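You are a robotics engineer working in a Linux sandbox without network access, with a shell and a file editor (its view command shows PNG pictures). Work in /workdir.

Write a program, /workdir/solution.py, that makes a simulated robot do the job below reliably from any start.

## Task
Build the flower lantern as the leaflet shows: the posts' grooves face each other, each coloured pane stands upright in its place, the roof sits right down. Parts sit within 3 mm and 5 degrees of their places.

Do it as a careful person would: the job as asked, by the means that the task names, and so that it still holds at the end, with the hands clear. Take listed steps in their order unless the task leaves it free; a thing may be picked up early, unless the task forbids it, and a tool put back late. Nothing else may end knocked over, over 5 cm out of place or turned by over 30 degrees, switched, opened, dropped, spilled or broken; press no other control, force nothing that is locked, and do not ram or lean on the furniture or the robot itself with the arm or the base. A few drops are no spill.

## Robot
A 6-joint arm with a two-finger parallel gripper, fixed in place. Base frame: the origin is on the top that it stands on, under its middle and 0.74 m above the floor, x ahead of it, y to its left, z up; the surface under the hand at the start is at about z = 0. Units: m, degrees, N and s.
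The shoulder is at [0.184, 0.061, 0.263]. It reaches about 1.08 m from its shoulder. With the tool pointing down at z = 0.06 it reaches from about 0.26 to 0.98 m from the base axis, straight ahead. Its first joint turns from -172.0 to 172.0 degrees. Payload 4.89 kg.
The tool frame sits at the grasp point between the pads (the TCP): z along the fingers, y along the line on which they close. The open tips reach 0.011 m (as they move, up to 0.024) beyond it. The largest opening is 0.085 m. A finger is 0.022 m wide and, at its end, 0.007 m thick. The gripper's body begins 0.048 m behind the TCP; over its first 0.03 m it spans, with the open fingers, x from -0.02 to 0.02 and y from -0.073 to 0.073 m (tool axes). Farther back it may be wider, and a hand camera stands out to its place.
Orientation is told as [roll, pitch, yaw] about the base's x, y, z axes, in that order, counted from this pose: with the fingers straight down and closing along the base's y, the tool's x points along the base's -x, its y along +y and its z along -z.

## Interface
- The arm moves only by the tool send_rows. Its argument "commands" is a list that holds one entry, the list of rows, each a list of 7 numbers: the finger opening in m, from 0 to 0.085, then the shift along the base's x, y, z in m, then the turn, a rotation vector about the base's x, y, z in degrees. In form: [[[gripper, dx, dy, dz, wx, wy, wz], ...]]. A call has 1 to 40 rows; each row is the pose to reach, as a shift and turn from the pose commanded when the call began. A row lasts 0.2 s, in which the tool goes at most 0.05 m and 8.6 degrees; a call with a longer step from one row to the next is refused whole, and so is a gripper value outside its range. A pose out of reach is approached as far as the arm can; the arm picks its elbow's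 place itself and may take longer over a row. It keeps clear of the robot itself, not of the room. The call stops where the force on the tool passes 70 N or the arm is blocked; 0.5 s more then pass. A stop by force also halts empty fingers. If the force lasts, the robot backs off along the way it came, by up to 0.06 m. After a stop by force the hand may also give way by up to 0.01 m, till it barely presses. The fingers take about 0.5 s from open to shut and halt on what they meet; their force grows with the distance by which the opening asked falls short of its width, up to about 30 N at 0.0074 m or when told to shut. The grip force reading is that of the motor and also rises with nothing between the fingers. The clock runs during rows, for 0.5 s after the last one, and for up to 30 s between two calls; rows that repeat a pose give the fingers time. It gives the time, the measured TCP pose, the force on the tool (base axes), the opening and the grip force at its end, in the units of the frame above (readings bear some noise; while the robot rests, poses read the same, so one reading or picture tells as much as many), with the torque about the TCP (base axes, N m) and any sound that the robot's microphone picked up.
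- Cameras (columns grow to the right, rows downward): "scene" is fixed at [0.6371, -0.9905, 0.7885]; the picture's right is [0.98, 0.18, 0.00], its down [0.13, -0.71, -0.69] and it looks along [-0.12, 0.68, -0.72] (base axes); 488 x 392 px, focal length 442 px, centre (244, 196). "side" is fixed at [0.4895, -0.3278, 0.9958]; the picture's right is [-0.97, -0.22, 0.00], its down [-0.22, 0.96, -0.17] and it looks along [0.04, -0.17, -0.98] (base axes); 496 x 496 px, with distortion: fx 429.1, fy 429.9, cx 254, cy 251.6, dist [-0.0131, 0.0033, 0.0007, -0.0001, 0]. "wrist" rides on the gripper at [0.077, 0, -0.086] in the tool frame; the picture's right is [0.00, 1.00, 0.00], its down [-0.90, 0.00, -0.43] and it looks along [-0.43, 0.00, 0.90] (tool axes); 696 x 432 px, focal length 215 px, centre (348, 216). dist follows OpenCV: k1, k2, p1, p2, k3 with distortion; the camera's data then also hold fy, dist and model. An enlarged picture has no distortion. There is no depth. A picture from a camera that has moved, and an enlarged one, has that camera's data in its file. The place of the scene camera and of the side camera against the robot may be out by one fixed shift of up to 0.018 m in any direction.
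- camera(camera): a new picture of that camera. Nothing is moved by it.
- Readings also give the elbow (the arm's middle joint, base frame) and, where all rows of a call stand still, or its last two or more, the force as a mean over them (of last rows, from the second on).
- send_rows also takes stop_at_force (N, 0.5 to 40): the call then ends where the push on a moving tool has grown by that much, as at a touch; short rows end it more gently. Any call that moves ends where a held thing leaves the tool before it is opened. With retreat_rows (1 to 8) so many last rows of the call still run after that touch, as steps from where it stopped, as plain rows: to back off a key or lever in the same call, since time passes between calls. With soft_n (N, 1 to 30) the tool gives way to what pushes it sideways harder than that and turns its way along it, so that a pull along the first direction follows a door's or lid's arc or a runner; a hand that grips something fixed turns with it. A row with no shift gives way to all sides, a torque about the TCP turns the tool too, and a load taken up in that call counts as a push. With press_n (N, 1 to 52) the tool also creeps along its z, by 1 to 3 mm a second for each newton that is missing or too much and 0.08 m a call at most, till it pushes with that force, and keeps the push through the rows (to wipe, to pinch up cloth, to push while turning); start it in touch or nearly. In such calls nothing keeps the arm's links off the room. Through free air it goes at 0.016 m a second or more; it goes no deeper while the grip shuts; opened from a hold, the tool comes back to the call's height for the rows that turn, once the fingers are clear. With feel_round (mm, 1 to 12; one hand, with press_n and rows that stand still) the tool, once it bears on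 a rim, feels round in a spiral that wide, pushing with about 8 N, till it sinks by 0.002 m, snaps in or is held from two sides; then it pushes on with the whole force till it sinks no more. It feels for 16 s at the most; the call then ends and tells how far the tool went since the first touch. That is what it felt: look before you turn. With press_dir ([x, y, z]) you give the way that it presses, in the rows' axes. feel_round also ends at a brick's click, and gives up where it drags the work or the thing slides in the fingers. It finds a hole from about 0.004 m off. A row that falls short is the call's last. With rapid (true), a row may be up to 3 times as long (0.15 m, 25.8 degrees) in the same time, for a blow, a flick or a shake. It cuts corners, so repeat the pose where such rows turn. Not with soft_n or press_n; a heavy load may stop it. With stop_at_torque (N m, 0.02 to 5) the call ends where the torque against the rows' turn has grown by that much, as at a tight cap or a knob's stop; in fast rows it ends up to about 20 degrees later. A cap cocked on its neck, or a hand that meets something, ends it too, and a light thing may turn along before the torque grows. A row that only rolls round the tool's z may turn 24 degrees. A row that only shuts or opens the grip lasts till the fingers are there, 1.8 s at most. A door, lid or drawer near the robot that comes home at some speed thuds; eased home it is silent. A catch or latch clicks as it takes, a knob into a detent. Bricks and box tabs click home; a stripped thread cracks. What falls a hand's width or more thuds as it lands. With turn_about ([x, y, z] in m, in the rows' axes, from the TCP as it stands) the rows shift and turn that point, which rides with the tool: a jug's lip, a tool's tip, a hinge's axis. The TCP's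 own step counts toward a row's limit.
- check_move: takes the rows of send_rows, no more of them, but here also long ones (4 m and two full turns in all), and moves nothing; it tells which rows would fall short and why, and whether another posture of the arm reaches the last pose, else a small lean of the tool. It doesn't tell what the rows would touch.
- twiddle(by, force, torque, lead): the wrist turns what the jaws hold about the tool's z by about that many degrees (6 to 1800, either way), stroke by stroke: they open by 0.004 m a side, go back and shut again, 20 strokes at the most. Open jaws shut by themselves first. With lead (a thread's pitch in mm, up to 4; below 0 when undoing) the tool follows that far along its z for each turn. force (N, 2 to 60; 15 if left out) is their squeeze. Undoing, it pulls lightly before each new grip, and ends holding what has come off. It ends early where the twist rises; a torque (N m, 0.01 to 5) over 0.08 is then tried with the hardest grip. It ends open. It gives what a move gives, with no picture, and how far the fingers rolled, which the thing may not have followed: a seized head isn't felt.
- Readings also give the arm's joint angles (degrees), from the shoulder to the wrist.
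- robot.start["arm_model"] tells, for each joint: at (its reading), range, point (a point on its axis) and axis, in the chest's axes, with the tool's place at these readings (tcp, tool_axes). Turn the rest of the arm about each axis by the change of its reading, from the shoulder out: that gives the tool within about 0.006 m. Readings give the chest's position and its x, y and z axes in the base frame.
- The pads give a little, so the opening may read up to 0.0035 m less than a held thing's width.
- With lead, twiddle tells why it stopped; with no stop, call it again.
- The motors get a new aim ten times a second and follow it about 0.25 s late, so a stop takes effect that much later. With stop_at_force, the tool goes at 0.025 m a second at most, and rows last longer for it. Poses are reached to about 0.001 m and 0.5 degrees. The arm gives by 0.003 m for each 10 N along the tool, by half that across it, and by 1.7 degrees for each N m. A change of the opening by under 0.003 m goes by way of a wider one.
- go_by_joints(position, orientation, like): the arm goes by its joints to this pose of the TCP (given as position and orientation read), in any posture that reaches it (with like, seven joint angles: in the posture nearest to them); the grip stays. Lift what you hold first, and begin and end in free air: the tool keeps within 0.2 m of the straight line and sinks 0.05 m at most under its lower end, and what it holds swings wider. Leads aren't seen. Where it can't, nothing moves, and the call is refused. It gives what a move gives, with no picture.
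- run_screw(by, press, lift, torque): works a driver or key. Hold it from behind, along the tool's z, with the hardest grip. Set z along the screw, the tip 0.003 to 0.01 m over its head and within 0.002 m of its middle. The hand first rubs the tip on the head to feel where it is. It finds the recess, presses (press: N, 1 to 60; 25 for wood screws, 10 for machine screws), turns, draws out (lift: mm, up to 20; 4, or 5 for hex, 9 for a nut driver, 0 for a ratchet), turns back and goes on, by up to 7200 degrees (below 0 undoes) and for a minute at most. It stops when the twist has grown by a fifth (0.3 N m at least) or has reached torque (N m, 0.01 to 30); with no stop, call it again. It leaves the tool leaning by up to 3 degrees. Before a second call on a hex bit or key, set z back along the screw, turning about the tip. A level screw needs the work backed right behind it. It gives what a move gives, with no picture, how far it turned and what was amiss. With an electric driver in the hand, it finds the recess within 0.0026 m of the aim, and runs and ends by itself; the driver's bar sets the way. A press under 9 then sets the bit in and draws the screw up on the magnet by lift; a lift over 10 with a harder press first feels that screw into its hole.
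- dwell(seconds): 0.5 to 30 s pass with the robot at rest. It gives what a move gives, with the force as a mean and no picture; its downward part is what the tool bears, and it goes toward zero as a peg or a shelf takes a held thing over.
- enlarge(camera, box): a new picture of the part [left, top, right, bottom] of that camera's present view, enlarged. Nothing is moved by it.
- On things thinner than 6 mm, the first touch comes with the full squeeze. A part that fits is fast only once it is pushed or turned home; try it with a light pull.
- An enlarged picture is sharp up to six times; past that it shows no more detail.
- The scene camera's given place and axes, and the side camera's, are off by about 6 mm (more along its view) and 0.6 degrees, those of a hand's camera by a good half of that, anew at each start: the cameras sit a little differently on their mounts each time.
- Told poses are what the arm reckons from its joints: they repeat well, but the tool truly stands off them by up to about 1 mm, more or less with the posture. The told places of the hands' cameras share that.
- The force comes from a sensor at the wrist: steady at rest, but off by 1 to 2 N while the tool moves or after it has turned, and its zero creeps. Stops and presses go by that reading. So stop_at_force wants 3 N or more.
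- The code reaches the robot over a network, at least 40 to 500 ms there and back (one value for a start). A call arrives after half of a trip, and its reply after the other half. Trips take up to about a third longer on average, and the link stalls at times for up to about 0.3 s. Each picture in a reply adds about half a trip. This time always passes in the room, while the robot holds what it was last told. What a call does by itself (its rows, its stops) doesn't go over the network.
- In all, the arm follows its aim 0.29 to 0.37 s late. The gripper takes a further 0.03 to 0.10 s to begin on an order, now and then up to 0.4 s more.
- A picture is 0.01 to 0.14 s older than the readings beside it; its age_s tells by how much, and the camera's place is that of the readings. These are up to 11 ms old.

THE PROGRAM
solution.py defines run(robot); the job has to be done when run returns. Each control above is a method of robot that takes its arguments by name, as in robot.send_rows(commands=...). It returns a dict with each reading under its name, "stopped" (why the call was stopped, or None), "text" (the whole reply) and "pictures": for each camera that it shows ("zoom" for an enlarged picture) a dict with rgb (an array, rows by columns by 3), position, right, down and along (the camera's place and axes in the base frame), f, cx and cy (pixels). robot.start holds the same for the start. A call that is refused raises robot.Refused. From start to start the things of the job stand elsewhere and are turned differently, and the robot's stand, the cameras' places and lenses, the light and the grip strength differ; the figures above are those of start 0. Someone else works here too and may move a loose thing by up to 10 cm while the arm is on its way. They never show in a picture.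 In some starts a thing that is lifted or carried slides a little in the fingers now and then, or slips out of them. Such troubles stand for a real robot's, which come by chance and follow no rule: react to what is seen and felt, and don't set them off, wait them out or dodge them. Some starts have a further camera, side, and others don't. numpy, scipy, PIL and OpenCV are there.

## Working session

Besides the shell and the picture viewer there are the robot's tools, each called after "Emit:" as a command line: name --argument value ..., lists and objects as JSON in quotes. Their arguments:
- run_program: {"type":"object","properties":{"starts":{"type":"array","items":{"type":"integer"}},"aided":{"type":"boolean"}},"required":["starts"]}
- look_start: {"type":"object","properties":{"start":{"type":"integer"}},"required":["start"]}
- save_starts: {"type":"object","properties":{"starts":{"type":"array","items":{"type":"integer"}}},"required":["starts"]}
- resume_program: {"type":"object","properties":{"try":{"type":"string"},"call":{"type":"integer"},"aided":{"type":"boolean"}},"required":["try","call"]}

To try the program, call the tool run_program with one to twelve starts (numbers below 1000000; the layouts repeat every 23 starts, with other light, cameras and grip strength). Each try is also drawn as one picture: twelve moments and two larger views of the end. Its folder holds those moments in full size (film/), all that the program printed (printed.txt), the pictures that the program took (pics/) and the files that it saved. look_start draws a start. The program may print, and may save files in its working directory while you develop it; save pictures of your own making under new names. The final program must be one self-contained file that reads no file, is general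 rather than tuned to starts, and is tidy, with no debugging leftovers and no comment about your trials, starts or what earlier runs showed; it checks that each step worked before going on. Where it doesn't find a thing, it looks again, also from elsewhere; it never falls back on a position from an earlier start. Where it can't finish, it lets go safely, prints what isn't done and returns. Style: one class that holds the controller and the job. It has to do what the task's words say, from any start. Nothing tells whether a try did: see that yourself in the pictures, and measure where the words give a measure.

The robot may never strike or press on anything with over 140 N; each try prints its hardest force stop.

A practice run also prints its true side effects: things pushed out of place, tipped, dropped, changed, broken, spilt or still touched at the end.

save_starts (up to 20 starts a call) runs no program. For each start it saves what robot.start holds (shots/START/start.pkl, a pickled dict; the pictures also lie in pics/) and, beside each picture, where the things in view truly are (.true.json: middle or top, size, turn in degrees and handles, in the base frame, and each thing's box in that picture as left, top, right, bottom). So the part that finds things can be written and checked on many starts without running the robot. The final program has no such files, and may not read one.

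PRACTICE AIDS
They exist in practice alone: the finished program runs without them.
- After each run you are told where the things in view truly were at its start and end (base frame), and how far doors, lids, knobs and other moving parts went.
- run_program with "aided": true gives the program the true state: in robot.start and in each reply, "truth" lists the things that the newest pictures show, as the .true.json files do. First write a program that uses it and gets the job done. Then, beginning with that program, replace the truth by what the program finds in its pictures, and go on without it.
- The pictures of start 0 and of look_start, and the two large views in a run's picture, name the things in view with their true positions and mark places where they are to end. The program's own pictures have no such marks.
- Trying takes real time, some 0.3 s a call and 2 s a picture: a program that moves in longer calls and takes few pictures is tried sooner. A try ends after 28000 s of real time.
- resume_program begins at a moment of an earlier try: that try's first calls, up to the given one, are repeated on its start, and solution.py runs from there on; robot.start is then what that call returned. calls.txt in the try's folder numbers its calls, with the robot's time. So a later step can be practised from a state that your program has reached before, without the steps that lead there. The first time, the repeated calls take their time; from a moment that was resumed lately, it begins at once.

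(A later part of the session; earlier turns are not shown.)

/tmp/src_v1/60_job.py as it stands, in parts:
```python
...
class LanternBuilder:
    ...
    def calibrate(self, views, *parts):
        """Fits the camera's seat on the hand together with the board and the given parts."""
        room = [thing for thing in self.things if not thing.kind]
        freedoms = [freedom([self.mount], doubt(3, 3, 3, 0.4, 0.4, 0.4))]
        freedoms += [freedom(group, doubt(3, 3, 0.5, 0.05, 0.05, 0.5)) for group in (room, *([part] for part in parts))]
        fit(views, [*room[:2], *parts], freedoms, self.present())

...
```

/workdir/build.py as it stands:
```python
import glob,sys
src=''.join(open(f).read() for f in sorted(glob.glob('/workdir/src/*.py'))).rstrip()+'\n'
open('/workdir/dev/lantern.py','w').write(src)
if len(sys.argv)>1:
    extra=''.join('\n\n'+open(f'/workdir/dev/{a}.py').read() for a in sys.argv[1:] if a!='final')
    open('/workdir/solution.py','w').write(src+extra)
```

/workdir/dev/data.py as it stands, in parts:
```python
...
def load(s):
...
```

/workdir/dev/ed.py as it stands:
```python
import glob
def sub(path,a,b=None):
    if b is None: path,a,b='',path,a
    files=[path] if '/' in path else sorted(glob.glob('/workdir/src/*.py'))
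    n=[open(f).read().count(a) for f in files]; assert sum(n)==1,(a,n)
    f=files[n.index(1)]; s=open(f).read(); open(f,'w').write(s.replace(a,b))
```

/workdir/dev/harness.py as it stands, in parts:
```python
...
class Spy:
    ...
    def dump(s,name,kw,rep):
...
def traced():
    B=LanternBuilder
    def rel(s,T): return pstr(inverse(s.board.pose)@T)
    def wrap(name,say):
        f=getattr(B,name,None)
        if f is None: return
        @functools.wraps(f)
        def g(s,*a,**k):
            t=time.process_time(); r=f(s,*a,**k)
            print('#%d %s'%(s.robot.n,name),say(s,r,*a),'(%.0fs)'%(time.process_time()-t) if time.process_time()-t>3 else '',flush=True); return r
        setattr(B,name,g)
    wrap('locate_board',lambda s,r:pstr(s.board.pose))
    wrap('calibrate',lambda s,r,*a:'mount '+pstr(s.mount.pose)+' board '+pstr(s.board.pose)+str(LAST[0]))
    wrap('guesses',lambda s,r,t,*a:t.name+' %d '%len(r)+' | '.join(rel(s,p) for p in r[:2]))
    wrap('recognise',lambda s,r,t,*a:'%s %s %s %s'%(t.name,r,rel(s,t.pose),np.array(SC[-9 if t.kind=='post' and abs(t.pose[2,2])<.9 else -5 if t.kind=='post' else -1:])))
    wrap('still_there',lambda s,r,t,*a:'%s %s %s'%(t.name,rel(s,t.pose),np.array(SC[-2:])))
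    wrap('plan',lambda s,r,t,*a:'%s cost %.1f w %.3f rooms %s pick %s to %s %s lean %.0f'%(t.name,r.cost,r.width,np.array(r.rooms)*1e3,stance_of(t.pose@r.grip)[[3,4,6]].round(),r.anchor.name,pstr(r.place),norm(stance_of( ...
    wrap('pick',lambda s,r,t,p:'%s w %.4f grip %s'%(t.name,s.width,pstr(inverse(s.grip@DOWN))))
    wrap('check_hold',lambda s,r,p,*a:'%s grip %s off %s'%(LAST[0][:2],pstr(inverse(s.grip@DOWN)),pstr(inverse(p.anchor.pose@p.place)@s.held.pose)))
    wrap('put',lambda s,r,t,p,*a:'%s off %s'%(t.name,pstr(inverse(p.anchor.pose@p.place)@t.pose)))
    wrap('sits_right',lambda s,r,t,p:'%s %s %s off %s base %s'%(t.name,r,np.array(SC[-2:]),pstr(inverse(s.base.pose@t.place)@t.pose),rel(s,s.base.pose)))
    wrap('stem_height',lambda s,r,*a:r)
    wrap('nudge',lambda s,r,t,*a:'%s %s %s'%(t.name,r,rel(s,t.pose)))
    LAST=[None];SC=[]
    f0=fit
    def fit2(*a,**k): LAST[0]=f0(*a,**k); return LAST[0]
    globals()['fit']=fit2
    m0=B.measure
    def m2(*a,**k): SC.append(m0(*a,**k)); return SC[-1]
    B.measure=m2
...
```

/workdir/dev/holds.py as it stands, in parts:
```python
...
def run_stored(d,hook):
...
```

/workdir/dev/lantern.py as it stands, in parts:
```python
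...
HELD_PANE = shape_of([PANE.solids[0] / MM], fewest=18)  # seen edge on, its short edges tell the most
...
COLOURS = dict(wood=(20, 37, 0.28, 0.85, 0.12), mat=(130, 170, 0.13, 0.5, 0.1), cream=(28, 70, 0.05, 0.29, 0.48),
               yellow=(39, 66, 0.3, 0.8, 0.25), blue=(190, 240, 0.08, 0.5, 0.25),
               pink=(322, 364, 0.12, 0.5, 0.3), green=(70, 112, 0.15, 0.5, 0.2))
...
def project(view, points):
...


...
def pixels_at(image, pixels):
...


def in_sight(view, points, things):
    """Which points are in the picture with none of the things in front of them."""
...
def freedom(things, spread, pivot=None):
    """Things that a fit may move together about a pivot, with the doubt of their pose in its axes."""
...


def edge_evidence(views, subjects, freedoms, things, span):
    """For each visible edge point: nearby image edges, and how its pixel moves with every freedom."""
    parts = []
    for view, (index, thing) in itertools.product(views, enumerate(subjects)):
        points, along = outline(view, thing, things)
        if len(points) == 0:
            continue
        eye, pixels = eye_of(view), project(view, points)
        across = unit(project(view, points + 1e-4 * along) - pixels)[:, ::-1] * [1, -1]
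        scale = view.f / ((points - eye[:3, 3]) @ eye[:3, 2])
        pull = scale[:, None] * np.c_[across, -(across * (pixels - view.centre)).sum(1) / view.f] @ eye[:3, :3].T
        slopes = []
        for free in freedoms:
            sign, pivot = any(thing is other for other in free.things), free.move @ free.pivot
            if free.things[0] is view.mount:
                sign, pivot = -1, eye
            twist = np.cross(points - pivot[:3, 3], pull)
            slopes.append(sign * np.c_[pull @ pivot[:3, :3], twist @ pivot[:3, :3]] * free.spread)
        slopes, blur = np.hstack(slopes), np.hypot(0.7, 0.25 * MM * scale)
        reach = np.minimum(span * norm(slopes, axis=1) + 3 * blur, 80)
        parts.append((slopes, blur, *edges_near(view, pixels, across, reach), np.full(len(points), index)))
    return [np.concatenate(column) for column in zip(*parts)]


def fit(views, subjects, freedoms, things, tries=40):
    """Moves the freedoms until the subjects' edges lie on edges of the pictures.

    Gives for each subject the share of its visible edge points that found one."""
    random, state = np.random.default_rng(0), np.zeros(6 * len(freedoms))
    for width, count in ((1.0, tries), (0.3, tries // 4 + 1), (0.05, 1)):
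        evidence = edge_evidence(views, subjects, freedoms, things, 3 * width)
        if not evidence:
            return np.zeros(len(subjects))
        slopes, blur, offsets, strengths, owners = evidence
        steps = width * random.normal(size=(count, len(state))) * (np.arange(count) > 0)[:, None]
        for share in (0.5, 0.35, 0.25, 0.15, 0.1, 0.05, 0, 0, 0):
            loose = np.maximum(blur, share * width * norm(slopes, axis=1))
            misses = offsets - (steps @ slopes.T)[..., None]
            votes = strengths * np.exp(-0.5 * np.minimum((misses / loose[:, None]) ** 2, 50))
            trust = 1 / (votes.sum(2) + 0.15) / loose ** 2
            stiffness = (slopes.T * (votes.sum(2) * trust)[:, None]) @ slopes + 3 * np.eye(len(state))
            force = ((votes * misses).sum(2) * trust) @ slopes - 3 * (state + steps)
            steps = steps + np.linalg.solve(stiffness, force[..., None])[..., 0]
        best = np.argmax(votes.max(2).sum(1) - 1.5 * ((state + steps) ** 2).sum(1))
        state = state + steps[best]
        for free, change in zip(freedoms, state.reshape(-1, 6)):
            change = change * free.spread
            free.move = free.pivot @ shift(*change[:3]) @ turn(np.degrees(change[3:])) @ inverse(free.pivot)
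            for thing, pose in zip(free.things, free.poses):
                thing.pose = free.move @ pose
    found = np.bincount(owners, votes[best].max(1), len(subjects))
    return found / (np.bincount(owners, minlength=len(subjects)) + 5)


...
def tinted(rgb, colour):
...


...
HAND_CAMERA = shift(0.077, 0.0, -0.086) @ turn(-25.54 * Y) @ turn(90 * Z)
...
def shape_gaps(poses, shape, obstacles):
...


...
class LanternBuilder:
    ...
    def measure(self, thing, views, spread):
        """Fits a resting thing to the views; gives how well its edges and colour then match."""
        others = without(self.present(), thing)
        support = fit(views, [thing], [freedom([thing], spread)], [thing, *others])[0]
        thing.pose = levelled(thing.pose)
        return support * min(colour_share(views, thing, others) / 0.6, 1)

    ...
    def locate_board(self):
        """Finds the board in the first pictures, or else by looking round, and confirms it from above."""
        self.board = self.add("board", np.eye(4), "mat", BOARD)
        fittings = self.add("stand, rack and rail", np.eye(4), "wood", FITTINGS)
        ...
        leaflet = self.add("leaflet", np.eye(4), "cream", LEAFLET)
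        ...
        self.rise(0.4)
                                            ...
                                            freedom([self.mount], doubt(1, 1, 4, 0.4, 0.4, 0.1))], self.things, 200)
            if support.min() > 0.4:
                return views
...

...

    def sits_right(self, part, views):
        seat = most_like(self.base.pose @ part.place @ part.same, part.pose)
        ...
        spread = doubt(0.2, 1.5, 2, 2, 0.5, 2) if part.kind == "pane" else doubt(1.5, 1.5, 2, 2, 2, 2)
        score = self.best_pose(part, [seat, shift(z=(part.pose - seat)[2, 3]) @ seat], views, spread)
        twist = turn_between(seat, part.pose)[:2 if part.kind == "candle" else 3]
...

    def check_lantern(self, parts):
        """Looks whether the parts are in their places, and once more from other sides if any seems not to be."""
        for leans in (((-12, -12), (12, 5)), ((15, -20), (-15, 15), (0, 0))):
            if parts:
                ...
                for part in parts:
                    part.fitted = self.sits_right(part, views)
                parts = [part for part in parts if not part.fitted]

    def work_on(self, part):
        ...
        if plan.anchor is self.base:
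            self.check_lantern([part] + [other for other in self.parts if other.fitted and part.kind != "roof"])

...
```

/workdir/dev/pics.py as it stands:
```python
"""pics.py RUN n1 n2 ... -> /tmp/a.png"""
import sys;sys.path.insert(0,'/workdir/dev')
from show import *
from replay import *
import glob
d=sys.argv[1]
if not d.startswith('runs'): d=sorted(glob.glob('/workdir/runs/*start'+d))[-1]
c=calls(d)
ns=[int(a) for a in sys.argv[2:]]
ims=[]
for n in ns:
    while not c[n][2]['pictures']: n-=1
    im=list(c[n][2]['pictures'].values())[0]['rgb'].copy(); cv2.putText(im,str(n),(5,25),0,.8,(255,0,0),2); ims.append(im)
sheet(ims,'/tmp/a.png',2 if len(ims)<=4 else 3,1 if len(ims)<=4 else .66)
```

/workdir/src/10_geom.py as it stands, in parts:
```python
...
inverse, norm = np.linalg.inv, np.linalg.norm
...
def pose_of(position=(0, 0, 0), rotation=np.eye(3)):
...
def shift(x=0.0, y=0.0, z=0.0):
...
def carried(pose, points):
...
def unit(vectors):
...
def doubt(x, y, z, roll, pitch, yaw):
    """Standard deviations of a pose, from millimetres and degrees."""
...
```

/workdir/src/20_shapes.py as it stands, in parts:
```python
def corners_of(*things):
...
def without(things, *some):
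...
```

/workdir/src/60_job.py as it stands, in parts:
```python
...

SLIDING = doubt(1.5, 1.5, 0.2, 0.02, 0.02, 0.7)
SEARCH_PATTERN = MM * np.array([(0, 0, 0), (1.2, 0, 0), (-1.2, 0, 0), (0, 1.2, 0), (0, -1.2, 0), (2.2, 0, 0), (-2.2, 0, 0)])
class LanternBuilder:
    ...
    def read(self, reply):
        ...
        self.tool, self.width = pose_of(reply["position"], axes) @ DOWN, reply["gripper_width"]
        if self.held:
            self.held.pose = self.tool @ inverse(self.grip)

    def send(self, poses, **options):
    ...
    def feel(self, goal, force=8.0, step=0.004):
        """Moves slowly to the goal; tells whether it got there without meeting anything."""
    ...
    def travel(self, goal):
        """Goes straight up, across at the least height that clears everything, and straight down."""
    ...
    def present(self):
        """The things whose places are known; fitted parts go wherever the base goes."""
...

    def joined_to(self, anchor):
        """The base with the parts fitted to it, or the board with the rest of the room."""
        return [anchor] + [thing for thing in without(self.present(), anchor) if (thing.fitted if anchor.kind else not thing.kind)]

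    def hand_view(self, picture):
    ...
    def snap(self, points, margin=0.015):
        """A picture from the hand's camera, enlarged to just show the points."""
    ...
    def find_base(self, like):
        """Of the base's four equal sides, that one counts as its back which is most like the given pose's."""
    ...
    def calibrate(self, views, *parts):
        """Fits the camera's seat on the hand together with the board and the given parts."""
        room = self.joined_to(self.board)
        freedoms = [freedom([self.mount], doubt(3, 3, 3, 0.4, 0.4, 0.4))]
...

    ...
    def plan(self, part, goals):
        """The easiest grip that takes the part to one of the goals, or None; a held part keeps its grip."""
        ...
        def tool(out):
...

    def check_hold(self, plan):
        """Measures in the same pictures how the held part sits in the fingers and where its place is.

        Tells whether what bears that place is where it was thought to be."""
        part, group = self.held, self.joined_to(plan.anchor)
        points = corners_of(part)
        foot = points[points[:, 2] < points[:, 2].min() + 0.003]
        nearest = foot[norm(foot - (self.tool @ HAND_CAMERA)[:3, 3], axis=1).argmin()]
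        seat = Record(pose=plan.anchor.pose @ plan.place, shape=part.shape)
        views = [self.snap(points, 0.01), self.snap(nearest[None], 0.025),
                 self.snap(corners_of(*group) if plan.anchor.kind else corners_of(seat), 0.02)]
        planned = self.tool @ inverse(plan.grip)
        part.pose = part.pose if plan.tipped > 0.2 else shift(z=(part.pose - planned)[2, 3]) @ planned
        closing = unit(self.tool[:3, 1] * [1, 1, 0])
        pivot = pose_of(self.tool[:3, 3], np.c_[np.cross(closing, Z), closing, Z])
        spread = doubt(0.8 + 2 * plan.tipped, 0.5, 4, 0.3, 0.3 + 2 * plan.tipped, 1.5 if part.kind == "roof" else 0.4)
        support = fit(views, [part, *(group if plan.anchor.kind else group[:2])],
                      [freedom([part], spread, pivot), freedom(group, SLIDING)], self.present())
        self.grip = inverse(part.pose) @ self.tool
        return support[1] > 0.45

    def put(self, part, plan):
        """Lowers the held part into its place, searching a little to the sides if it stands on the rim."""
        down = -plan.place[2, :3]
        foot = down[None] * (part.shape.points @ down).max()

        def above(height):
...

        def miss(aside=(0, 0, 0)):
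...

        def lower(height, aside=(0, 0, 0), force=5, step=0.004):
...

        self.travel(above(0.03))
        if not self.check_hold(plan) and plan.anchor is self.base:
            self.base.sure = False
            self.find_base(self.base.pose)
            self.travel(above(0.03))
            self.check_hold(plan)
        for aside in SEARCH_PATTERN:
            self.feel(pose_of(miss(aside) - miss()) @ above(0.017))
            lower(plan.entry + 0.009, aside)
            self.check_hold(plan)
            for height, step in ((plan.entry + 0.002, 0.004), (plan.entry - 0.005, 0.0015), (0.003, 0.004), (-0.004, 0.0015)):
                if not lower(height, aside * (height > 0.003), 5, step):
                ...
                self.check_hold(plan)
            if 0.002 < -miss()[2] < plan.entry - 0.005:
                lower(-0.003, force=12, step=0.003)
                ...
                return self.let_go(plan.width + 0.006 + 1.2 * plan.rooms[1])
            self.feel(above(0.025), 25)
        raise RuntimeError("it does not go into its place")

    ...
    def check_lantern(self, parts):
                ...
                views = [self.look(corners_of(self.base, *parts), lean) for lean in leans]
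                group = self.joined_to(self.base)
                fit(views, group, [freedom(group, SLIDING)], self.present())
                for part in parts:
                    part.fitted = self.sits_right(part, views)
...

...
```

```bash
cd /workdir && PYTHONPATH=dev python - <<'E'
from ed import sub
s=open('src/60_job.py').read()
a=s.index('    def check_hold(');b=s.index('    def put(')
s=s[:a]+'''    def check_hold(self, plan):
        """Measures in the same pictures how far the held part has slid in the fingers, and where the base is.

        Tells whether the part's goal is still where it was thought to be."""
        part, lantern = self.held, self.joined_to(self.base)
        points = corners_of(part)
        foot = points[points[:, 2] < points[:, 2].min() + 0.003]
        nearest = foot[norm(foot - (self.tool @ HAND_CAMERA)[:3, 3], axis=1).argmin()]
        views, support = [self.snap(np.r_[points, foot - 0.02 * Z], 0.01), self.snap(nearest[None], 0.025)], 1
        if plan.anchor is self.base:
            views.append(self.snap(corners_of(*lantern), 0.02))
            support = fit(views, lantern, [freedom(lantern, SLIDING)], self.present())[0]
        closing = unit(self.tool[:3, 1] * [1, 1, 0])
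        pivot = pose_of(self.tool[:3, 3], np.c_[np.cross(closing, Z), closing, Z])
        spread = doubt(0.6 + 3 * plan.tipped, 0.5, 1.5, 0.2, 0.2 + 2 * plan.tipped, 1.5 if part.kind == "roof" else 0.4)
        shape, trials = HELD_PANE if plan.width < 0.005 else part.shape, []
        for slide in np.arange(0, 0.034, 0.003):
            trial = Record(pose=shift(z=-slide) @ self.tool @ inverse(plan.grip), shape=shape)
            score = fit(views, [trial], [freedom([trial], spread, pivot)], [trial, *without(self.present(), part)], 12)[0]
            trials.append((score - slide, trial.pose))
        _, part.pose = max(trials, key=lambda result: result[0])
        self.grip = inverse(part.pose) @ self.tool
        return support > 0.45

'''+s[b:]
open('src/60_job.py','w').write(s)
sub('SLIDING = doubt(1.5, 1.5, 0.2, 0.02, 0.02, 0.7)','SLIDING = doubt(1.5, 1.5, 0.1, 0, 0, 0.7)')
sub('''        if self.held:
            room = np.minimum(room, shape_gaps(tools @ inverse(self.grip), self.held.shape, obstacles).min(1))
''','''        for sag in (0, 0.02) if self.held else ():
            room = np.minimum(room, shape_gaps(shift(z=-sag) @ tools @ inverse(self.grip), self.held.shape, obstacles).min(1))
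''')
sub('''        self.travel(above(0.03))
        if not self.check_hold(plan) and plan.anchor is self.base:
            self.base.sure = False
            self.find_base(self.base.pose)
            self.travel(above(0.03))
''','''        self.travel(above(0.04))
        if not self.check_hold(plan):
            self.base.sure = False
            self.find_base(self.base.pose)
            self.travel(above(0.04))
''')
sub('''            self.feel(pose_of(miss(aside) - miss()) @ above(0.017))
            lower(plan.entry + 0.009, aside)
''','''            self.feel(pose_of(miss(aside) - miss()) @ above(0.02))
            lower(plan.entry + 0.011, aside)
''')
sub('((plan.entry + 0.002, 0.004), (plan.entry - 0.005, 0.0015)','((plan.entry + 0.003, 0.004), (plan.entry - 0.006, 0.0015)')
sub('if 0.002 < -miss()[2] < plan.entry - 0.005:','if 0.002 < -miss()[2] < plan.entry - 0.007:')
sub('self.feel(above(0.025), 25)','self.feel(above(0.03), 25)')
sub('''        """The base with the parts fitted to it, or the board with the rest of the room."""
        return [anchor] + [thing for thing in without(self.present(), anchor) if (thing.fitted if anchor.kind else not thing.kind)]
''','''        return [self.base] + [thing for thing in self.present() if thing.fitted]
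''')
sub('def joined_to(self, anchor):','def lantern(self):')
sub('room = self.joined_to(self.board)','room = [thing for thing in self.things if not thing.kind]')
sub('self.held, self.joined_to(self.base)','self.held, self.lantern()')
sub('''                group = self.joined_to(self.base)
                fit(views, group, [freedom(group, SLIDING)], self.present())
''','''                fit(views, self.lantern(), [freedom(self.lantern(), SLIDING)], self.present())
''')
sub('/workdir/dev/harness.py',"lambda s,r,p,*a:'%s grip %s off %s'%(LAST[0][:2],","lambda s,r,p,*a:'%s %.2f grip %s off %s'%(ALL[-13][:1],max(x[0] for x in ALL[-12:]),")
sub('/workdir/dev/harness.py',"LAST=[None];SC=[]","LAST=[None];SC=[];ALL=[]")
sub('/workdir/dev/harness.py',"LAST[0]=f0(*a,**k); return","LAST[0]=f0(*a,**k); ALL.append(LAST[0]); return")
E
python build.py harness; grep -A12 "plan roof" runs/011_start299/log.txt | cut -c1-150;  grep -B3 -A4 "^#268" runs/011_start311/log.txt | cut -c1-150; cat runs/011_start{299,305,311,318}/log.txt | grep sits_right | awk '{k=$3; i=($4=="pane")?6:5; gsub(/\[/,"",$i); if(!(k in m)||$i<m[k])m[k]=$i} END{for(k in m)print k,m[k]}';  cat runs/011_start{299,305,311,318}/log.txt | grep "sits_right.*False"
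```

```text
#277 plan roof cost 0.0 w 0.025 rooms [10. 10.] pick [ -0.   0. -45.] to base [  0.   0. 124.] [ 0.  0. 90.] lean 0 
#279 still_there roof [-140.2   72.    24. ] [ 0.  -0.  89.9] [0.79 0.79] 
#281 still_there roof [-140.2   72.1   23.9] [ 0.  -0.  89.9] [0.82 0.8 ] 
#285 pick roof w 0.0248 grip [ -0.    0.  -48.2] [ 0.  0. 90.] 
#289 check_hold [0.78 0.4 ] grip [ -0.1  -0.2 -48.2] [-0.3  0.1 89.8] off [-0.6  0.7 38.7] [ 0.1 -0.   0. ] 
#295 recognise base True [ -0.2 -55.3  44. ] [ 0.   0.  -0.1] [0.49] 
#299 check_hold [0.79 0.51] grip [  0.4   0.1 -48.1] [-1.6 -0.  89.8] off [-0.2 -0.5 38.7] [-1.  -0.1 -0. ] 
#304 check_hold [0.76 0.54] grip [  0.7  -0.1 -48.2] [-1.8 -0.  89.7] off [-0.3  0.  17.5] [-0.1 -0.  -0. ] 
   #308 stopped in row 5: the force on the tool changed by as much a [] [0.5628, -0.4289, 0.2163] 504.1
#310 put roof off [ 0.4 -0.3 -0.2] [-0.1 -0.  -0. ] 
#314 sits_right roof True [0.77 0.77] off [0.5 0.7 0.1] [ 0.   0.  90.2] base [ -0.6 -55.2  43.9] [ 0.   0.  -0.2] 
The lantern is built.
cpu 22
#256 check_hold [0.78 0.72] grip [  0.6   1.  -43.6] [-0.  -0.1  0.6] off [ -0.7   0.7 150.2] [-0.5 -0.3  0.6] 
#261 check_hold [0.88 0.73] grip [  0.1   0.  -43.4] [-0.2 -0.1 -0.1] off [ -1.1   0.1 128.7] [-0.4  0.1 -0.6] 
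   #265 stopped in row 3: the force on the tool changed by as much a [] [0.5319, -0.4591, 0.1435] 438.2
#268 check_hold [0.74 0.39] grip [ -0.    0.4 -43.1] [-0.   0.  -0.1] off [-0.5  0.2  3.2] [-0.2  0.1 -0.5] 
   #269 stopped in row 3: the force on the tool changed by as much a [] [0.5325, -0.4595, 0.1428] 441.3
#271 put pink pane off [0.3 0.4 2.5] [-0.2  0.  -0.5] 
#275 sits_right pink pane True [0.68 0.69] off [ 0.  -0.1  0.7] [ -0.   -0.2 179.5] base [ -0.8 -55.   42.7] [ 0.1  0.1 -0.2] 
#275 sits_right candle True [0.68 0.68] off [-0.3  0.2 -0.6] [ 2.3 -1.5 -0.5] base [ -0.8 -55.   42.7] [ 0.1  0.1 -0.2] 
yellow 0.69
pink 0.64
candle 0.
roof 0.72
post 0.51
blue 0.45
green 0.61
#275 sits_right candle False [0. 0.] off [-0.3  0.3 -0.5] [-0.  -0.1  0. ] base [ -0.4 -55.   42.5] [0.  0.  0.1] 
```

```bash
cd /workdir && PYTHONPATH=dev python - <<'E'
from ed import sub
sub('''    Gives for each subject the share of its visible edge points that found one."""''','''    Gives the share of the subjects' visible edge points that found one."""''')
sub('''            return np.zeros(len(subjects))
        slopes, blur, offsets, strengths, owners = evidence''','''            return 0.0
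        slopes, blur, offsets, strengths = evidence''')
sub('''    found = np.bincount(owners, votes[best].max(1), len(subjects))
    return found / (np.bincount(owners, minlength=len(subjects)) + 5)''','''    return votes[best].max(1).sum() / (len(slopes) + 5)''')
sub('for view, (index, thing) in itertools.product(views, enumerate(subjects)):','for view, thing in itertools.product(views, subjects):')
sub(', np.full(len(points), index)))','))')
sub('''        others = without(self.present(), thing)
        support = fit(views, [thing], [freedom([thing], spread)], [thing, *others])[0]
''','''        others, group = without(self.present(), thing), self.lantern() if thing is self.base else [thing]
        support = fit(views, group, [freedom(group, spread)], [thing, *others])
''')
sub('if support.min() > 0.4:','if support > 0.42:')
sub('[freedom(lantern, SLIDING)], self.present())[0]','[freedom(lantern, SLIDING)], self.present())')
sub('part)], 12)[0]','part)], 12)')
sub('return support > 0.45','return support > 0.42')
sub('def sits_right(self, part, views):','def sits_right(self, part, views, leeway):')
sub('@ seat], views, spread)','@ seat], views, leeway * spread)')
sub('''    def check_lantern(self, parts):
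        """Looks whether the parts are in their places, and once more from other sides if any seems not to be."""
''','''    def check_lantern(self, newest):
        """Looks whether the parts are in their places, and once more from other sides if any seems not to be."""
        parts = [newest] + [part for part in self.parts if part.fitted and newest.kind != "roof"]
''')
sub('self.sits_right(part, views)','self.sits_right(part, views, 1 if part is newest else 0.1)')
sub('self.check_lantern([part] + [other for other in self.parts if other.fitted and part.kind != "roof"])','self.check_lantern(part)')
H='/workdir/dev/harness.py'
sub(H,"'%s %.2f grip %s off %s'%(ALL[-13][:1],max(x[0] for x in ALL[-12:]),","'%.2f %.2f grip %s off %s'%(ALL[-13],max(ALL[-12:]),")
sub(H,"lambda s,r,t,p:'%s %s %s off","lambda s,r,t,p,l:None if r and l<1 and SC[-1]>.45 else '%s %s %s off")
sub(H,"            print('#%d %s'%(s.robot.n,name),say(s,r,*a),","            if name=='plan' or say(s,r,*a): print('#%d %s'%(s.robot.n,name),say(s,r,*a),")
sub(H,"+str(LAST[0])","+' %.2f'%LAST[0]")
E
python build.py harness
```

```text
(no output)
```

Emit:
run_program --starts '[313,314,287,283]'

```text
start 313: the program ran to its end; ended at 1165 s after 936 calls; force stops 0; side effects: none; picture: runs/012_start313/film.png
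truly, at the start (base frame, m): lantern post middle [0.371, -0.287, 0.08], turned 45.0 degrees; lantern post middle [0.413, -0.33, 0.08], turned -45.0 degrees; lantern post middle [0.416, -0.241, 0.08], turned -135.0 degrees; lantern post middle [0.459, -0.284, 0.08], turned 135.0 degrees; pink flower pane middle [0.752, -0.528, 0.067], turned -45.0 degrees; yellow flower pane middle [0.675, -0.605, 0.067], turned -45.0 degrees; green flower pane middle [0.791, -0.489, 0.067], turned -45.0 degrees; blue flower pane middle [0.713, -0.566, 0.067], turned -45.0 degrees; battery candle middle [0.374, -0.351, 0.033], turned -40.0 degrees; lantern roof middle [0.552, -0.24, 0.038], turned -45.0 degrees; lantern leaflet middle [0.767, -0.157, 0.133], turned -45.0 degrees
truly, at the end (base frame, m): lantern post middle [0.561, -0.49, 0.095], turned 44.0 degrees; lantern post middle [0.413, -0.33, 0.08], turned -45.0 degrees; lantern post middle [0.416, -0.241, 0.08], turned -135.0 degrees; lantern post middle [0.459, -0.284, 0.08], turned 135.0 degrees; pink flower pane middle [0.752, -0.528, 0.067], turned -45.0 degrees; yellow flower pane middle [0.675, -0.605, 0.067], turned -45.0 degrees; green flower pane middle [0.791, -0.489, 0.067], turned -45.0 degrees; blue flower pane middle [0.713, -0.566, 0.067], turned -45.0 degrees; battery candle middle [0.561, -0.428, 0.067], turned -98.0 degrees; lantern roof middle [0.552, -0.24, 0.038], turned -45.0 degrees; lantern base middle [0.561, -0.429, 0.029], turned -45.0 degrees; lantern work board middle [0.6, -0.39, 0.017], turned -45.0 degrees
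Not done, because the candle could not be fitted. Still to be fitted: candle, post, post, post, green pane, blue pane, yellow pane, pink pane, roof.
cpu 67

start 314: the program ran to its end; ended at 1151 s after 936 calls; force stops 0; side effects: none; picture: runs/012_start314/film.png
truly, at the start (base frame, m): lantern post middle [0.3, -0.358, 0.08], turned 45.0 degrees; lantern post middle [0.342, -0.4, 0.08], turned -45.0 degrees; lantern post middle [0.346, -0.312, 0.08], turned -135.0 degrees; lantern post middle [0.388, -0.354, 0.08], turned 135.0 degrees; pink flower pane middle [0.682, -0.598, 0.067], turned -45.0 degrees; yellow flower pane middle [0.604, -0.676, 0.067], turned -45.0 degrees; green flower pane middle [0.721, -0.559, 0.067], turned -45.0 degrees; blue flower pane middle [0.643, -0.637, 0.067], turned -45.0 degrees; battery candle middle [0.684, -0.716, 0.033], turned 168.0 degrees; lantern roof middle [0.482, -0.31, 0.038], turned -45.0 degrees
truly, at the end (base frame, m): lantern post middle [0.492, -0.56, 0.095], turned 45.0 degrees; lantern post middle [0.342, -0.4, 0.08], turned -45.0 degrees; lantern post middle [0.346, -0.312, 0.08], turned -135.0 degrees; lantern post middle [0.388, -0.354, 0.08], turned 135.0 degrees; pink flower pane middle [0.682, -0.598, 0.067], turned -45.0 degrees; yellow flower pane middle [0.604, -0.676, 0.067], turned -45.0 degrees; green flower pane middle [0.721, -0.559, 0.067], turned -45.0 degrees; blue flower pane middle [0.643, -0.637, 0.067], turned -45.0 degrees; battery candle middle [0.492, -0.499, 0.067], turned 171.0 degrees; lantern roof middle [0.482, -0.31, 0.038], turned -45.0 degrees; lantern base middle [0.491, -0.499, 0.029], turned -45.0 degrees; lantern work board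 middle [0.53, -0.46, 0.017], turned -45.0 degrees
Not done, because the candle could not be fitted. Still to be fitted: candle, post, post, post, green pane, blue pane, yellow pane, pink pane, roof.
cpu 66

start 287: the program ran to its end; ended at 1525 s after 938 calls; force stops 0; side effects: none; picture: runs/012_start287/film.png
truly, at the start (base frame, m): lantern post middle [0.3, -0.429, 0.08], turned 45.0 degrees; lantern post middle [0.342, -0.471, 0.08], turned -45.0 degrees; lantern post middle [0.346, -0.383, 0.08], turned -135.0 degrees; lantern post middle [0.388, -0.425, 0.08], turned 135.0 degrees; pink flower pane middle [0.682, -0.669, 0.067], turned -45.0 degrees; yellow flower pane middle [0.604, -0.747, 0.067], turned -45.0 degrees; green flower pane middle [0.721, -0.63, 0.067], turned -45.0 degrees; blue flower pane middle [0.643, -0.708, 0.067], turned -45.0 degrees; battery candle middle [0.601, -0.622, 0.033], turned 147.0 degrees; lantern roof middle [0.445, -0.345, 0.038], turned 37.0 degrees
truly, at the end (base frame, m): lantern post middle [0.49, -0.631, 0.095], turned 44.0 degrees; lantern post middle [0.342, -0.471, 0.08], turned -45.0 degrees; lantern post middle [0.346, -0.383, 0.08], turned -135.0 degrees; lantern post middle [0.388, -0.425, 0.08], turned 135.0 degrees; pink flower pane middle [0.682, -0.669, 0.067], turned -45.0 degrees; yellow flower pane middle [0.604, -0.747, 0.067], turned -45.0 degrees; green flower pane middle [0.721, -0.63, 0.067], turned -45.0 degrees; blue flower pane middle [0.643, -0.708, 0.067], turned -45.0 degrees; battery candle middle [0.491, -0.571, 0.067], turned 138.0 degrees; lantern roof middle [0.445, -0.345, 0.038], turned 37.0 degrees; lantern base middle [0.49, -0.571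, 0.029], turned -45.0 degrees; lantern work board middle [0.53, -0.531, 0.017], turned -45.0 degrees; lantern leaflet middle [0.702, -0.305, 0.133], turned -46.0 degrees
Not done, because the candle could not be fitted. Still to be fitted: candle, post, post, post, green pane, blue pane, yellow pane, pink pane, roof.
cpu 67

start 283: the program ran to its end; ended at 1370 s after 936 calls; force stops 0; side effects: none; picture: runs/012_start283/film.png
truly, at the start (base frame, m): lantern post middle [0.264, -0.393, 0.08], turned 45.0 degrees; lantern post middle [0.307, -0.436, 0.08], turned -45.0 degrees; lantern post middle [0.31, -0.347, 0.08], turned -135.0 degrees; lantern post middle [0.353, -0.39, 0.08], turned 135.0 degrees; pink flower pane middle [0.646, -0.634, 0.067], turned -45.0 degrees; yellow flower pane middle [0.568, -0.711, 0.067], turned -45.0 degrees; green flower pane middle [0.685, -0.595, 0.067], turned -45.0 degrees; blue flower pane middle [0.607, -0.672, 0.067], turned -45.0 degrees; battery candle middle [0.6, -0.577, 0.033], turned -45.0 degrees; lantern roof middle [0.446, -0.346, 0.038], turned -45.0 degrees
truly, at the end (base frame, m): lantern post middle [0.456, -0.596, 0.095], turned 45.0 degrees; lantern post middle [0.307, -0.436, 0.08], turned -45.0 degrees; lantern post middle [0.31, -0.347, 0.08], turned -135.0 degrees; lantern post middle [0.353, -0.39, 0.08], turned 135.0 degrees; pink flower pane middle [0.646, -0.634, 0.067], turned -45.0 degrees; yellow flower pane middle [0.568, -0.711, 0.067], turned -45.0 degrees; green flower pane middle [0.685, -0.595, 0.067], turned -45.0 degrees; blue flower pane middle [0.607, -0.673, 0.067], turned -45.0 degrees; battery candle middle [0.455, -0.535, 0.067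], turned -40.0 degrees; lantern roof middle [0.446, -0.346, 0.038], turned -45.0 degrees; lantern base middle [0.456, -0.535, 0.029], turned -45.0 degrees; lantern work board middle [0.494, -0.496, 0.017], turned -45.0 degrees
Not done, because the candle could not be fitted. Still to be fitted: candle, post, post, post, green pane, blue pane, yellow pane, pink pane, roof.
cpu 66
```

```bash
cd /workdir && grep sits_right runs/012_start313/log.txt | head -5 | cut -c1-150
```

```text
#55 sits_right candle True [0.81 0.81] off [-0.7 -0.3 -0.3] [  0.    0.  -60.2] base [ -0.3 -55.1  43.1] [-0. -0. -0.] 
#82 sits_right post True [0.66 0.66] off [ 0.4 -0.2 -0.3] [-0.  -0.   0.7] base [ -0.7 -55.3  43. ] [-0.  -0.  -0.1] 
#120 sits_right candle True [0.83 0.83] off [ 0.1 -0.4 -0.3] [0.  0.  0.2] base [ -0.5 -55.1  43. ] [-0.  -0.  -0.1] 
#159 sits_right post True [0.67 0.67] off [ 0.2 -0.  -0.2] [-0.   0.   0.4] base [ -0.5 -55.6  43.1] [-0.  -0.  -0.2] 
#197 sits_right candle True [0.83 0.83] off [-0.1 -0.1 -0.2] [0. 0. 0.] base [ -0.4 -55.4  43. ] [-0.  -0.  -0.2] 
```

```bash
cd /workdir && sed -i 's/,flush=True); return r$/,flush=True)\n            return r/' dev/harness.py && sed -n '24,30p' dev/harness.py | cut -c1-120 && python build.py harness && rm -rf runs/012_* runs/00[3-8]_*/pics; df -h . | tail -1
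```

```text
        def g(s,*a,**k):
            t=time.process_time(); r=f(s,*a,**k)
            if name=='plan' or say(s,r,*a): print('#%d %s'%(s.robot.n,name),say(s,r,*a),'(%.0fs)'%(time.process_time()-t
            return r
        setattr(B,name,g)
    wrap('locate_board',lambda s,r:pstr(s.board.pose))
    wrap('calibrate',lambda s,r,*a:'mount '+pstr(s.mount.pose)+' board '+pstr(s.board.pose)+' %.2f'%LAST[0])
/dev/vda        252G  4.0G   78G   5% /
```

Emit:
run_program --starts '[313,314,287,283]'

```text
start 313: the program ran to its end; ended at 456 s after 312 calls; force stops 0; side effects: none; picture: runs/013_start313/film.png
truly, at the start (base frame, m): lantern post middle [0.371, -0.287, 0.08], turned 45.0 degrees; lantern post middle [0.413, -0.33, 0.08], turned -45.0 degrees; lantern post middle [0.416, -0.241, 0.08], turned -135.0 degrees; lantern post middle [0.459, -0.284, 0.08], turned 135.0 degrees; pink flower pane middle [0.752, -0.528, 0.067], turned -45.0 degrees; yellow flower pane middle [0.675, -0.605, 0.067], turned -45.0 degrees; green flower pane middle [0.791, -0.489, 0.067], turned -45.0 degrees; blue flower pane middle [0.713, -0.566, 0.067], turned -45.0 degrees; battery candle middle [0.374, -0.351, 0.033], turned -40.0 degrees; lantern roof middle [0.552, -0.24, 0.038], turned -45.0 degrees; lantern leaflet middle [0.767, -0.157, 0.133], turned -45.0 degrees
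truly, at the end (base frame, m): lantern post middle [0.561, -0.489, 0.095], turned 45.0 degrees; lantern post middle [0.501, -0.429, 0.095], turned -45.0 degrees; lantern post middle [0.561, -0.368, 0.095], turned -135.0 degrees; lantern post middle [0.622, -0.429, 0.095], turned 135.0 degrees; pink flower pane middle [0.531, -0.459, 0.098], turned -45.0 degrees; yellow flower pane middle [0.592, -0.459, 0.098], turned -135.0 degrees; green flower pane middle [0.592, -0.399, 0.098], turned -45.0 degrees; blue flower pane middle [0.531, -0.398, 0.098], turned -135.0 degrees; battery candle middle [0.56, -0.429, 0.067], turned -101.0 degrees; lantern roof middle [0.562, -0.429, 0.182], turned -45.0 degrees; lantern base middle [0.561, -0.429, 0.029], turned -45.0 degrees; lantern work board middle [0.6, -0.39, 0.017], turned -45.0 degrees
The lantern is built.
cpu 25

start 314: the program ran to its end; ended at 537 s after 372 calls; force stops 0; side effects: none; picture: runs/013_start314/film.png
truly, at the start (base frame, m): lantern post middle [0.3, -0.358, 0.08], turned 45.0 degrees; lantern post middle [0.342, -0.4, 0.08], turned -45.0 degrees; lantern post middle [0.346, -0.312, 0.08], turned -135.0 degrees; lantern post middle [0.388, -0.354, 0.08], turned 135.0 degrees; pink flower pane middle [0.682, -0.598, 0.067], turned -45.0 degrees; yellow flower pane middle [0.604, -0.676, 0.067], turned -45.0 degrees; green flower pane middle [0.721, -0.559, 0.067], turned -45.0 degrees; blue flower pane middle [0.643, -0.637, 0.067], turned -45.0 degrees; battery candle middle [0.684, -0.716, 0.033], turned 168.0 degrees; lantern roof middle [0.482, -0.31, 0.038], turned -45.0 degrees
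truly, at the end (base frame, m): lantern post middle [0.491, -0.56, 0.095], turned 45.0 degrees; lantern post middle [0.43, -0.499, 0.095], turned -45.0 degrees; lantern post middle [0.491, -0.439, 0.095], turned -135.0 degrees; lantern post middle [0.551, -0.499, 0.095], turned 135.0 degrees; pink flower pane middle [0.46, -0.53, 0.098], turned -45.0 degrees; yellow flower pane middle [0.521, -0.53, 0.098], turned -135.0 degrees; green flower pane middle [0.521, -0.469, 0.098], turned -45.0 degrees; blue flower pane middle [0.461, -0.469, 0.098], turned -135.0 degrees; battery candle middle [0.491, -0.499, 0.067], turned 168.0 degrees; lantern roof middle [0.49, -0.499, 0.182], turned -45.0 degrees; lantern base middle [0.491, -0.499, 0.029], turned -45.0 degrees; lantern work board middle [0.53, -0.46, 0.017], turned -45.0 degrees; lantern leaflet middle [0.722, -0.269, 0.133], turned -45.0 degrees
blue pane: it slipped out of the fingers
roof: it is no longer where it was
The lantern is built.
cpu 29

start 287: the program ran to its end; ended at 559 s after 311 calls; force stops 0; side effects: none; picture: runs/013_start287/film.png
truly, at the start (base frame, m): lantern post middle [0.3, -0.429, 0.08], turned 45.0 degrees; lantern post middle [0.342, -0.471, 0.08], turned -45.0 degrees; lantern post middle [0.346, -0.383, 0.08], turned -135.0 degrees; lantern post middle [0.388, -0.425, 0.08], turned 135.0 degrees; pink flower pane middle [0.682, -0.669, 0.067], turned -45.0 degrees; yellow flower pane middle [0.604, -0.747, 0.067], turned -45.0 degrees; green flower pane middle [0.721, -0.63, 0.067], turned -45.0 degrees; blue flower pane middle [0.643, -0.708, 0.067], turned -45.0 degrees; battery candle middle [0.601, -0.622, 0.033], turned 147.0 degrees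; lantern roof middle [0.445, -0.345, 0.038], turned 37.0 degrees
truly, at the end (base frame, m): lantern post middle [0.491, -0.631, 0.095], turned 45.0 degrees; lantern post middle [0.43, -0.57, 0.095], turned -44.0 degrees; lantern post middle [0.491, -0.509, 0.095], turned -135.0 degrees; lantern post middle [0.552, -0.57, 0.095], turned 135.0 degrees; pink flower pane middle [0.46, -0.6, 0.098], turned -45.0 degrees; yellow flower pane middle [0.522, -0.6, 0.098], turned -135.0 degrees; green flower pane middle [0.521, -0.539, 0.098], turned -45.0 degrees; blue flower pane middle [0.461, -0.539, 0.098], turned -135.0 degrees; battery candle middle [0.491, -0.57, 0.067], turned 147.0 degrees; lantern roof middle [0.491, -0.57, 0.182], turned 45.0 degrees; lantern base middle [0.491, -0.57, 0.029], turned -45.0 degrees; lantern work board middle [0.53, -0.531, 0.017], turned -45.0 degrees
The lantern is built.
cpu 26

start 283: the program ran to its end; ended at 523 s after 318 calls; force stops 0; side effects: none; picture: runs/013_start283/film.png
truly, at the start (base frame, m): lantern post middle [0.264, -0.393, 0.08], turned 45.0 degrees; lantern post middle [0.307, -0.436, 0.08], turned -45.0 degrees; lantern post middle [0.31, -0.347, 0.08], turned -135.0 degrees; lantern post middle [0.353, -0.39, 0.08], turned 135.0 degrees; pink flower pane middle [0.646, -0.634, 0.067], turned -45.0 degrees; yellow flower pane middle [0.568, -0.711, 0.067], turned -45.0 degrees; green flower pane middle [0.685, -0.595, 0.067], turned -45.0 degrees; blue flower pane middle [0.607, -0.672, 0.067], turned -45.0 degrees; battery candle middle [0.6, -0.577, 0.033], turned -45.0 degrees; lantern roof middle [0.446, -0.346, 0.038], turned -45.0 degrees
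truly, at the end (base frame, m): lantern post middle [0.455, -0.595, 0.095], turned 45.0 degrees; lantern post middle [0.395, -0.535, 0.095], turned -44.0 degrees; lantern post middle [0.455, -0.474, 0.095], turned -135.0 degrees; lantern post middle [0.516, -0.534, 0.095], turned 135.0 degrees; pink flower pane middle [0.425, -0.565, 0.098], turned -45.0 degrees; yellow flower pane middle [0.486, -0.565, 0.098], turned -135.0 degrees; green flower pane middle [0.486, -0.504, 0.098], turned -45.0 degrees; blue flower pane middle [0.426, -0.504, 0.098], turned -135.0 degrees; battery candle middle [0.455, -0.535, 0.067], turned -44.0 degrees; lantern roof middle [0.456, -0.535, 0.182], turned -45.0 degrees; lantern base middle [0.455, -0.535, 0.029], turned -45.0 degrees; lantern work board middle [0.494, -0.496, 0.017], turned -45.0 degrees; lantern leaflet middle [0.706, -0.314, 0.133], turned -46.0 degrees
The lantern is built.
cpu 26
```

```bash
cd /workdir && cat > dev/stats.py <<'E'
"""one line per run: per put the number of checks, the slide; least scores"""
import sys,glob,re
for d in sorted(glob.glob('/workdir/runs/%s*'%sys.argv[1])):
    L=open(d+'/log.txt').read().split('\n');out=[];n=0;base=1;still=1;sits=1;rec=1;g0=0;g=0;msgs=[]
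    for l in L:
        w=l.split()
        f=[float(x) for x in re.findall(r'-?\d+\.\d*',l)]
        if len(w)<2: continue
        if w[1]=='pick': n=0;g0=f[3]
        elif w[1]=='check_hold':
            if n==0: base=min(base,f[0])
            n+=1;g=f[4]
        elif w[1]=='put': out.append('%s%d%s'%(w[2][0],n,'(%d)'%(g0-g) if abs(g0-g)>4 else ''))
        elif w[1]=='still_there': still=min(still,f[6])
        elif w[1]=='sits_right': sits=min(sits,max(f[:2])) if 'True' in l else sits; out+=['!'+w[2][0]]*('False' in l)
        elif w[1]=='recognise' and 'True' in l: rec=min(rec,max(f[6:]))
        elif l[0] not in '# ' and w[0]!='cpu': out.append('<%s>'%l[:34])
    print(d[-6:].strip('start'),'base %.2f still %.2f sits %.2f rec %.2f'%(base,still,sits,rec),' '.join(out))
E
python dev/stats.py 013; grep -B6 -A12 "slipped" runs/013_start314/log.txt | cut -c1-170; grep -B3 -A5 "no longer" runs/013_start314/log.txt | cut -c1-170
```

```text
283 base 0.60 still 0.65 sits 0.60 rec 0.68 c2 p2 p2 p2 p2 g2 b3(12) y3(21) p2 !c r2 <The lantern is built.>
287 base 0.62 still 0.64 sits 0.50 rec 0.70 c2 p2 p2 p2 p2 g2(22) b2 y2 p2 !c r2 <The lantern is built.>
313 base 0.61 still 0.68 sits 0.50 rec 0.68 c3(4) p2 p2 p2 p2 g2(4) b2 y2 p2 !c r2 <The lantern is built.>
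314 base 0.54 still 0.59 sits 0.34 rec 0.55 c2 p2 p2 p2 p2 g3 <blue pane: it slipped out of the f> b2 y2 !b p2 !c <roof: it is no longer where it was> r2 <The lantern is built.>
#194 sits_right green pane True [0.65 0.64] off [ 0.  -0.3  1. ] [ 0.   0.  -0.3] base [  0.2 -55.1  42.6] [-0. -0. -0.] 
#194 plan blue pane cost 0.5 w 0.003 rooms [10. 10.] pick [  0.   0. -45.] to base [-43.    0.   54.5] [  0.   0. -90.] lean 0 
#196 still_there blue pane [204.2 -45.3  66.2] [-0.  -0.  -0.1] [0.81 0.81] 
#198 still_there blue pane [204.3 -45.3  65.9] [-0.  -0.  -0.1] [0.8  0.82] 
#202 pick blue pane w 0.0029 grip [ -0.   0. -45.] [0. 0. 0.] 
   #203 stopped in row 7: the held thing left the tool; the commande [] [0.642, -0.6359, 0.2999] 290.9
blue pane: it slipped out of the fingers
#213 guesses blue pane 5 [205.  -46.2  66.2] [-0.  -0.  -0.2] | [205.  -46.2  66.2] [-0.  -0.  -0.2] 
#219 recognise blue pane True [204.4 -46.4  65.8] [-0. -0. -0.] [0.66] 
#219 plan blue pane cost 0.5 w 0.003 rooms [10. 10.] pick [  0.  -0. -45.] to base [-43.    0.   54.5] [  0.   0. -90.] lean 0 
#221 still_there blue pane [204.4 -46.7  65.7] [-0.  -0.  -0.8] [0.79 0.49] 
#223 still_there blue pane [204.6 -46.6  65.6] [-0.  -0.  -0.7] [0.75 0.55] 
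#227 pick blue pane w 0.0029 grip [ -0.   0. -45.] [0. 0. 0.] 
#231 check_hold 0.65 0.87 grip [  0.9  -0.1 -44.5] [ 0.1 -0.3 -0.1] off [  0.2   0.5 157.4] [ 0.2 -0.2  0.3] 
#236 check_hold 0.64 0.82 grip [  0.8  -0.3 -44.8] [ 0.  -0.3 -0. ] off [  0.2  -0.3 129.6] [0.  0.3 0.4] 
   #240 stopped in row 4: the force on the tool changed by as much a [] [0.4616, -0.4696, 0.1417] 348.3
#242 put blue pane off [0.3 0.9 0.6] [-0.1  0.3  0.4] 
#246 sits_right blue pane True [0.47 0.47] off [ 0.  -0.8  1.2] [  -0.    -0.  -179.8] base [ -0.  -55.9  42.4] [-0.  -0.  -0.3] 
#246 plan yellow pane cost 0.6 w 0.003 rooms [10. 10.] pick [  0.   0. -45.] to base [43.   0.  54.5] [  0.   0. -90.] lean 0 
#318 recognise roof True [-140.1   72.1   24.6] [-0.   0.  89.9] [0.61] 
#318 plan roof cost 0.0 w 0.025 rooms [10. 10.] pick [  0.   0. -45.] to base [  0.   0. 124.] [ 0.  0. 90.] lean 0 
#320 still_there roof [-139.8   72.    23.6] [-0.   0.  89.9] [0.81 0.8 ] 
roof: it is no longer where it was
#330 recognise roof False [-143.1   66.1   24.3] [-0.  0. 91.] [0.17] 
#338 guesses roof 1 [-167.7   65.6   24.5] [-0.  -0.   0.9] 
#344 recognise roof True [-167.9   65.7   24.4] [-0.  -0.   0.9] [0.65] 
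#344 plan roof cost 0.0 w 0.025 rooms [10. 10.] pick [ -0.   0. -44.] to base [  0.   0. 124.] [0. 0. 0.] lean 0 
#346 still_there roof [-167.3   65.6   23.5] [-0.  -0.   0.9] [0.8  0.79] 
```

```bash
cd /workdir && cat > dev/colours.py <<'E'
import sys,glob;sys.path.insert(0,'/workdir/dev')
from holds import *
out={}
for d in sys.argv[2:]:
    def hook(G):
        B=G['LanternBuilder'];f=B.measure
        def g(s,thing,views,spread):
            r=f(s,thing,views,spread)
            if sys._getframe(1).f_code.co_name!='guesses' and r>.25:
                others=[t for t in s.present() if t is not thing];P=carried(thing.pose,thing.shape.skin)
                px=np.concatenate([pixels_at(v.rgb,project(v,P)[:,None])[in_sight(v,P,others)] for v in views])
                out.setdefault((thing.colour,thing.kind),[]).append((d[-3:],s.robot.n,px))
            return r
        B.measure=g
    run_stored(d,hook)
pickle.dump(out,open(sys.argv[1],'wb'))
E
(python dev/colours.py /tmp/c1.pkl runs/013* runs/011_start{299,305,311,318} & python dev/colours.py /tmp/c2.pkl runs/010_start{276,279,284,285,297,282,295}; wait)
cat > /tmp/t5.py <<'E'
import sys;sys.path.insert(0,'dev')
from show import *
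A={}
for f in ('/tmp/c1.pkl','/tmp/c2.pkl'):
    for k,v in pickle.load(open(f,'rb')).items(): A.setdefault(k,[]).extend(v)
for (c,kind),v in A.items():
    px=np.concatenate([e[2] for e in v]);h,s,val=cv2.split(cv2.cvtColor(np.float32(px/255),cv2.COLOR_RGB2HSV))
    if c=='pink': h=(h+180)%360+180
    sh=np.array([tinted(e[2],c).sum()/(len(e[2])+5) for e in v]);o=np.argsort(sh)
    q=lambda a:np.percentile(a,[3,10,50,90,97]).round(2)
    print(c,kind,COLOURS[c],q(h).round(),q(s),q(val),'\n    low',list(dict.fromkeys('%s#%d %.2f'%(v[k][0],v[k][1],sh[k]) for k in o[:12]))[:5])
E
python /tmp/t5.py; python dev/pics.py 314 244 246 221 223
```

```text
green pane (70, 112, 0.15, 0.5, 0.2) [47. 57. 92. 97. 98.] [0.22 0.23 0.28 0.34 0.41] [0.24 0.31 0.48 0.69 0.75] 
    low ['311#190 0.49', '305#190 0.50', '299#271 0.52', '305#271 0.52', '318#275 0.52']
blue pane (190, 240, 0.08, 0.5, 0.25) [ 21.  30. 212. 232. 331.] [0.03 0.07 0.27 0.33 0.35] [0.13 0.17 0.49 0.82 0.97] 
    low ['314#273 0.30', '299#244 0.33', '299#217 0.34', '314#246 0.34', '287#217 0.35']
yellow pane (39, 66, 0.3, 0.8, 0.25) [37. 39. 46. 48. 50.] [0.47 0.51 0.57 0.66 0.71] [0.22 0.27 0.54 0.79 0.84] 
    low ['305#271 0.54', '287#271 0.55', '314#306 0.57', '283#279 0.59', '318#275 0.60']
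pink pane (322, 364, 0.12, 0.5, 0.3) [338. 340. 344. 370. 384.] [0.22 0.26 0.28 0.37 0.57] [0.17 0.24 0.62 0.76 0.83] 
    low ['305#271 0.47', '305#271 0.48', '287#271 0.48', '299#271 0.48', '314#306 0.48']
wood base (20, 37, 0.28, 0.85, 0.12) [25. 26. 28. 30. 31.] [0.35 0.38 0.48 0.57 0.67] [0.22 0.38 0.58 0.72 0.79] 
    low ['299#295 0.67', '305#23 0.98', '297#23 0.98', '287#23 0.99', '313#23 0.99']
wood post (20, 37, 0.28, 0.85, 0.12) [24. 26. 28. 31. 34.] [0.35 0.42 0.54 0.67 0.79] [0.1  0.15 0.34 0.58 0.7 ] 
    low ['287#271 0.75', '283#279 0.75', '305#244 0.78', '283#279 0.78', '287#271 0.78']
cream candle (28, 70, 0.05, 0.29, 0.48) [36. 37. 39. 44. 56.] [0.07 0.12 0.17 0.21 0.41] [0.38 0.52 0.76 0.94 0.99] 
    low ['299#271 0.26', '305#271 0.33', '313#273 0.40', '305#33 0.49', '276#53 0.55']
wood roof (20, 37, 0.28, 0.85, 0.12) [ 26.  27.  29.  37. 149.] [0.18 0.31 0.48 0.56 0.57] [0.39 0.43 0.59 0.74 0.8 ] 
    low ['318#287 0.84', '283#293 0.87', '314#320 0.87', '287#285 0.87', '314#346 0.87']
```

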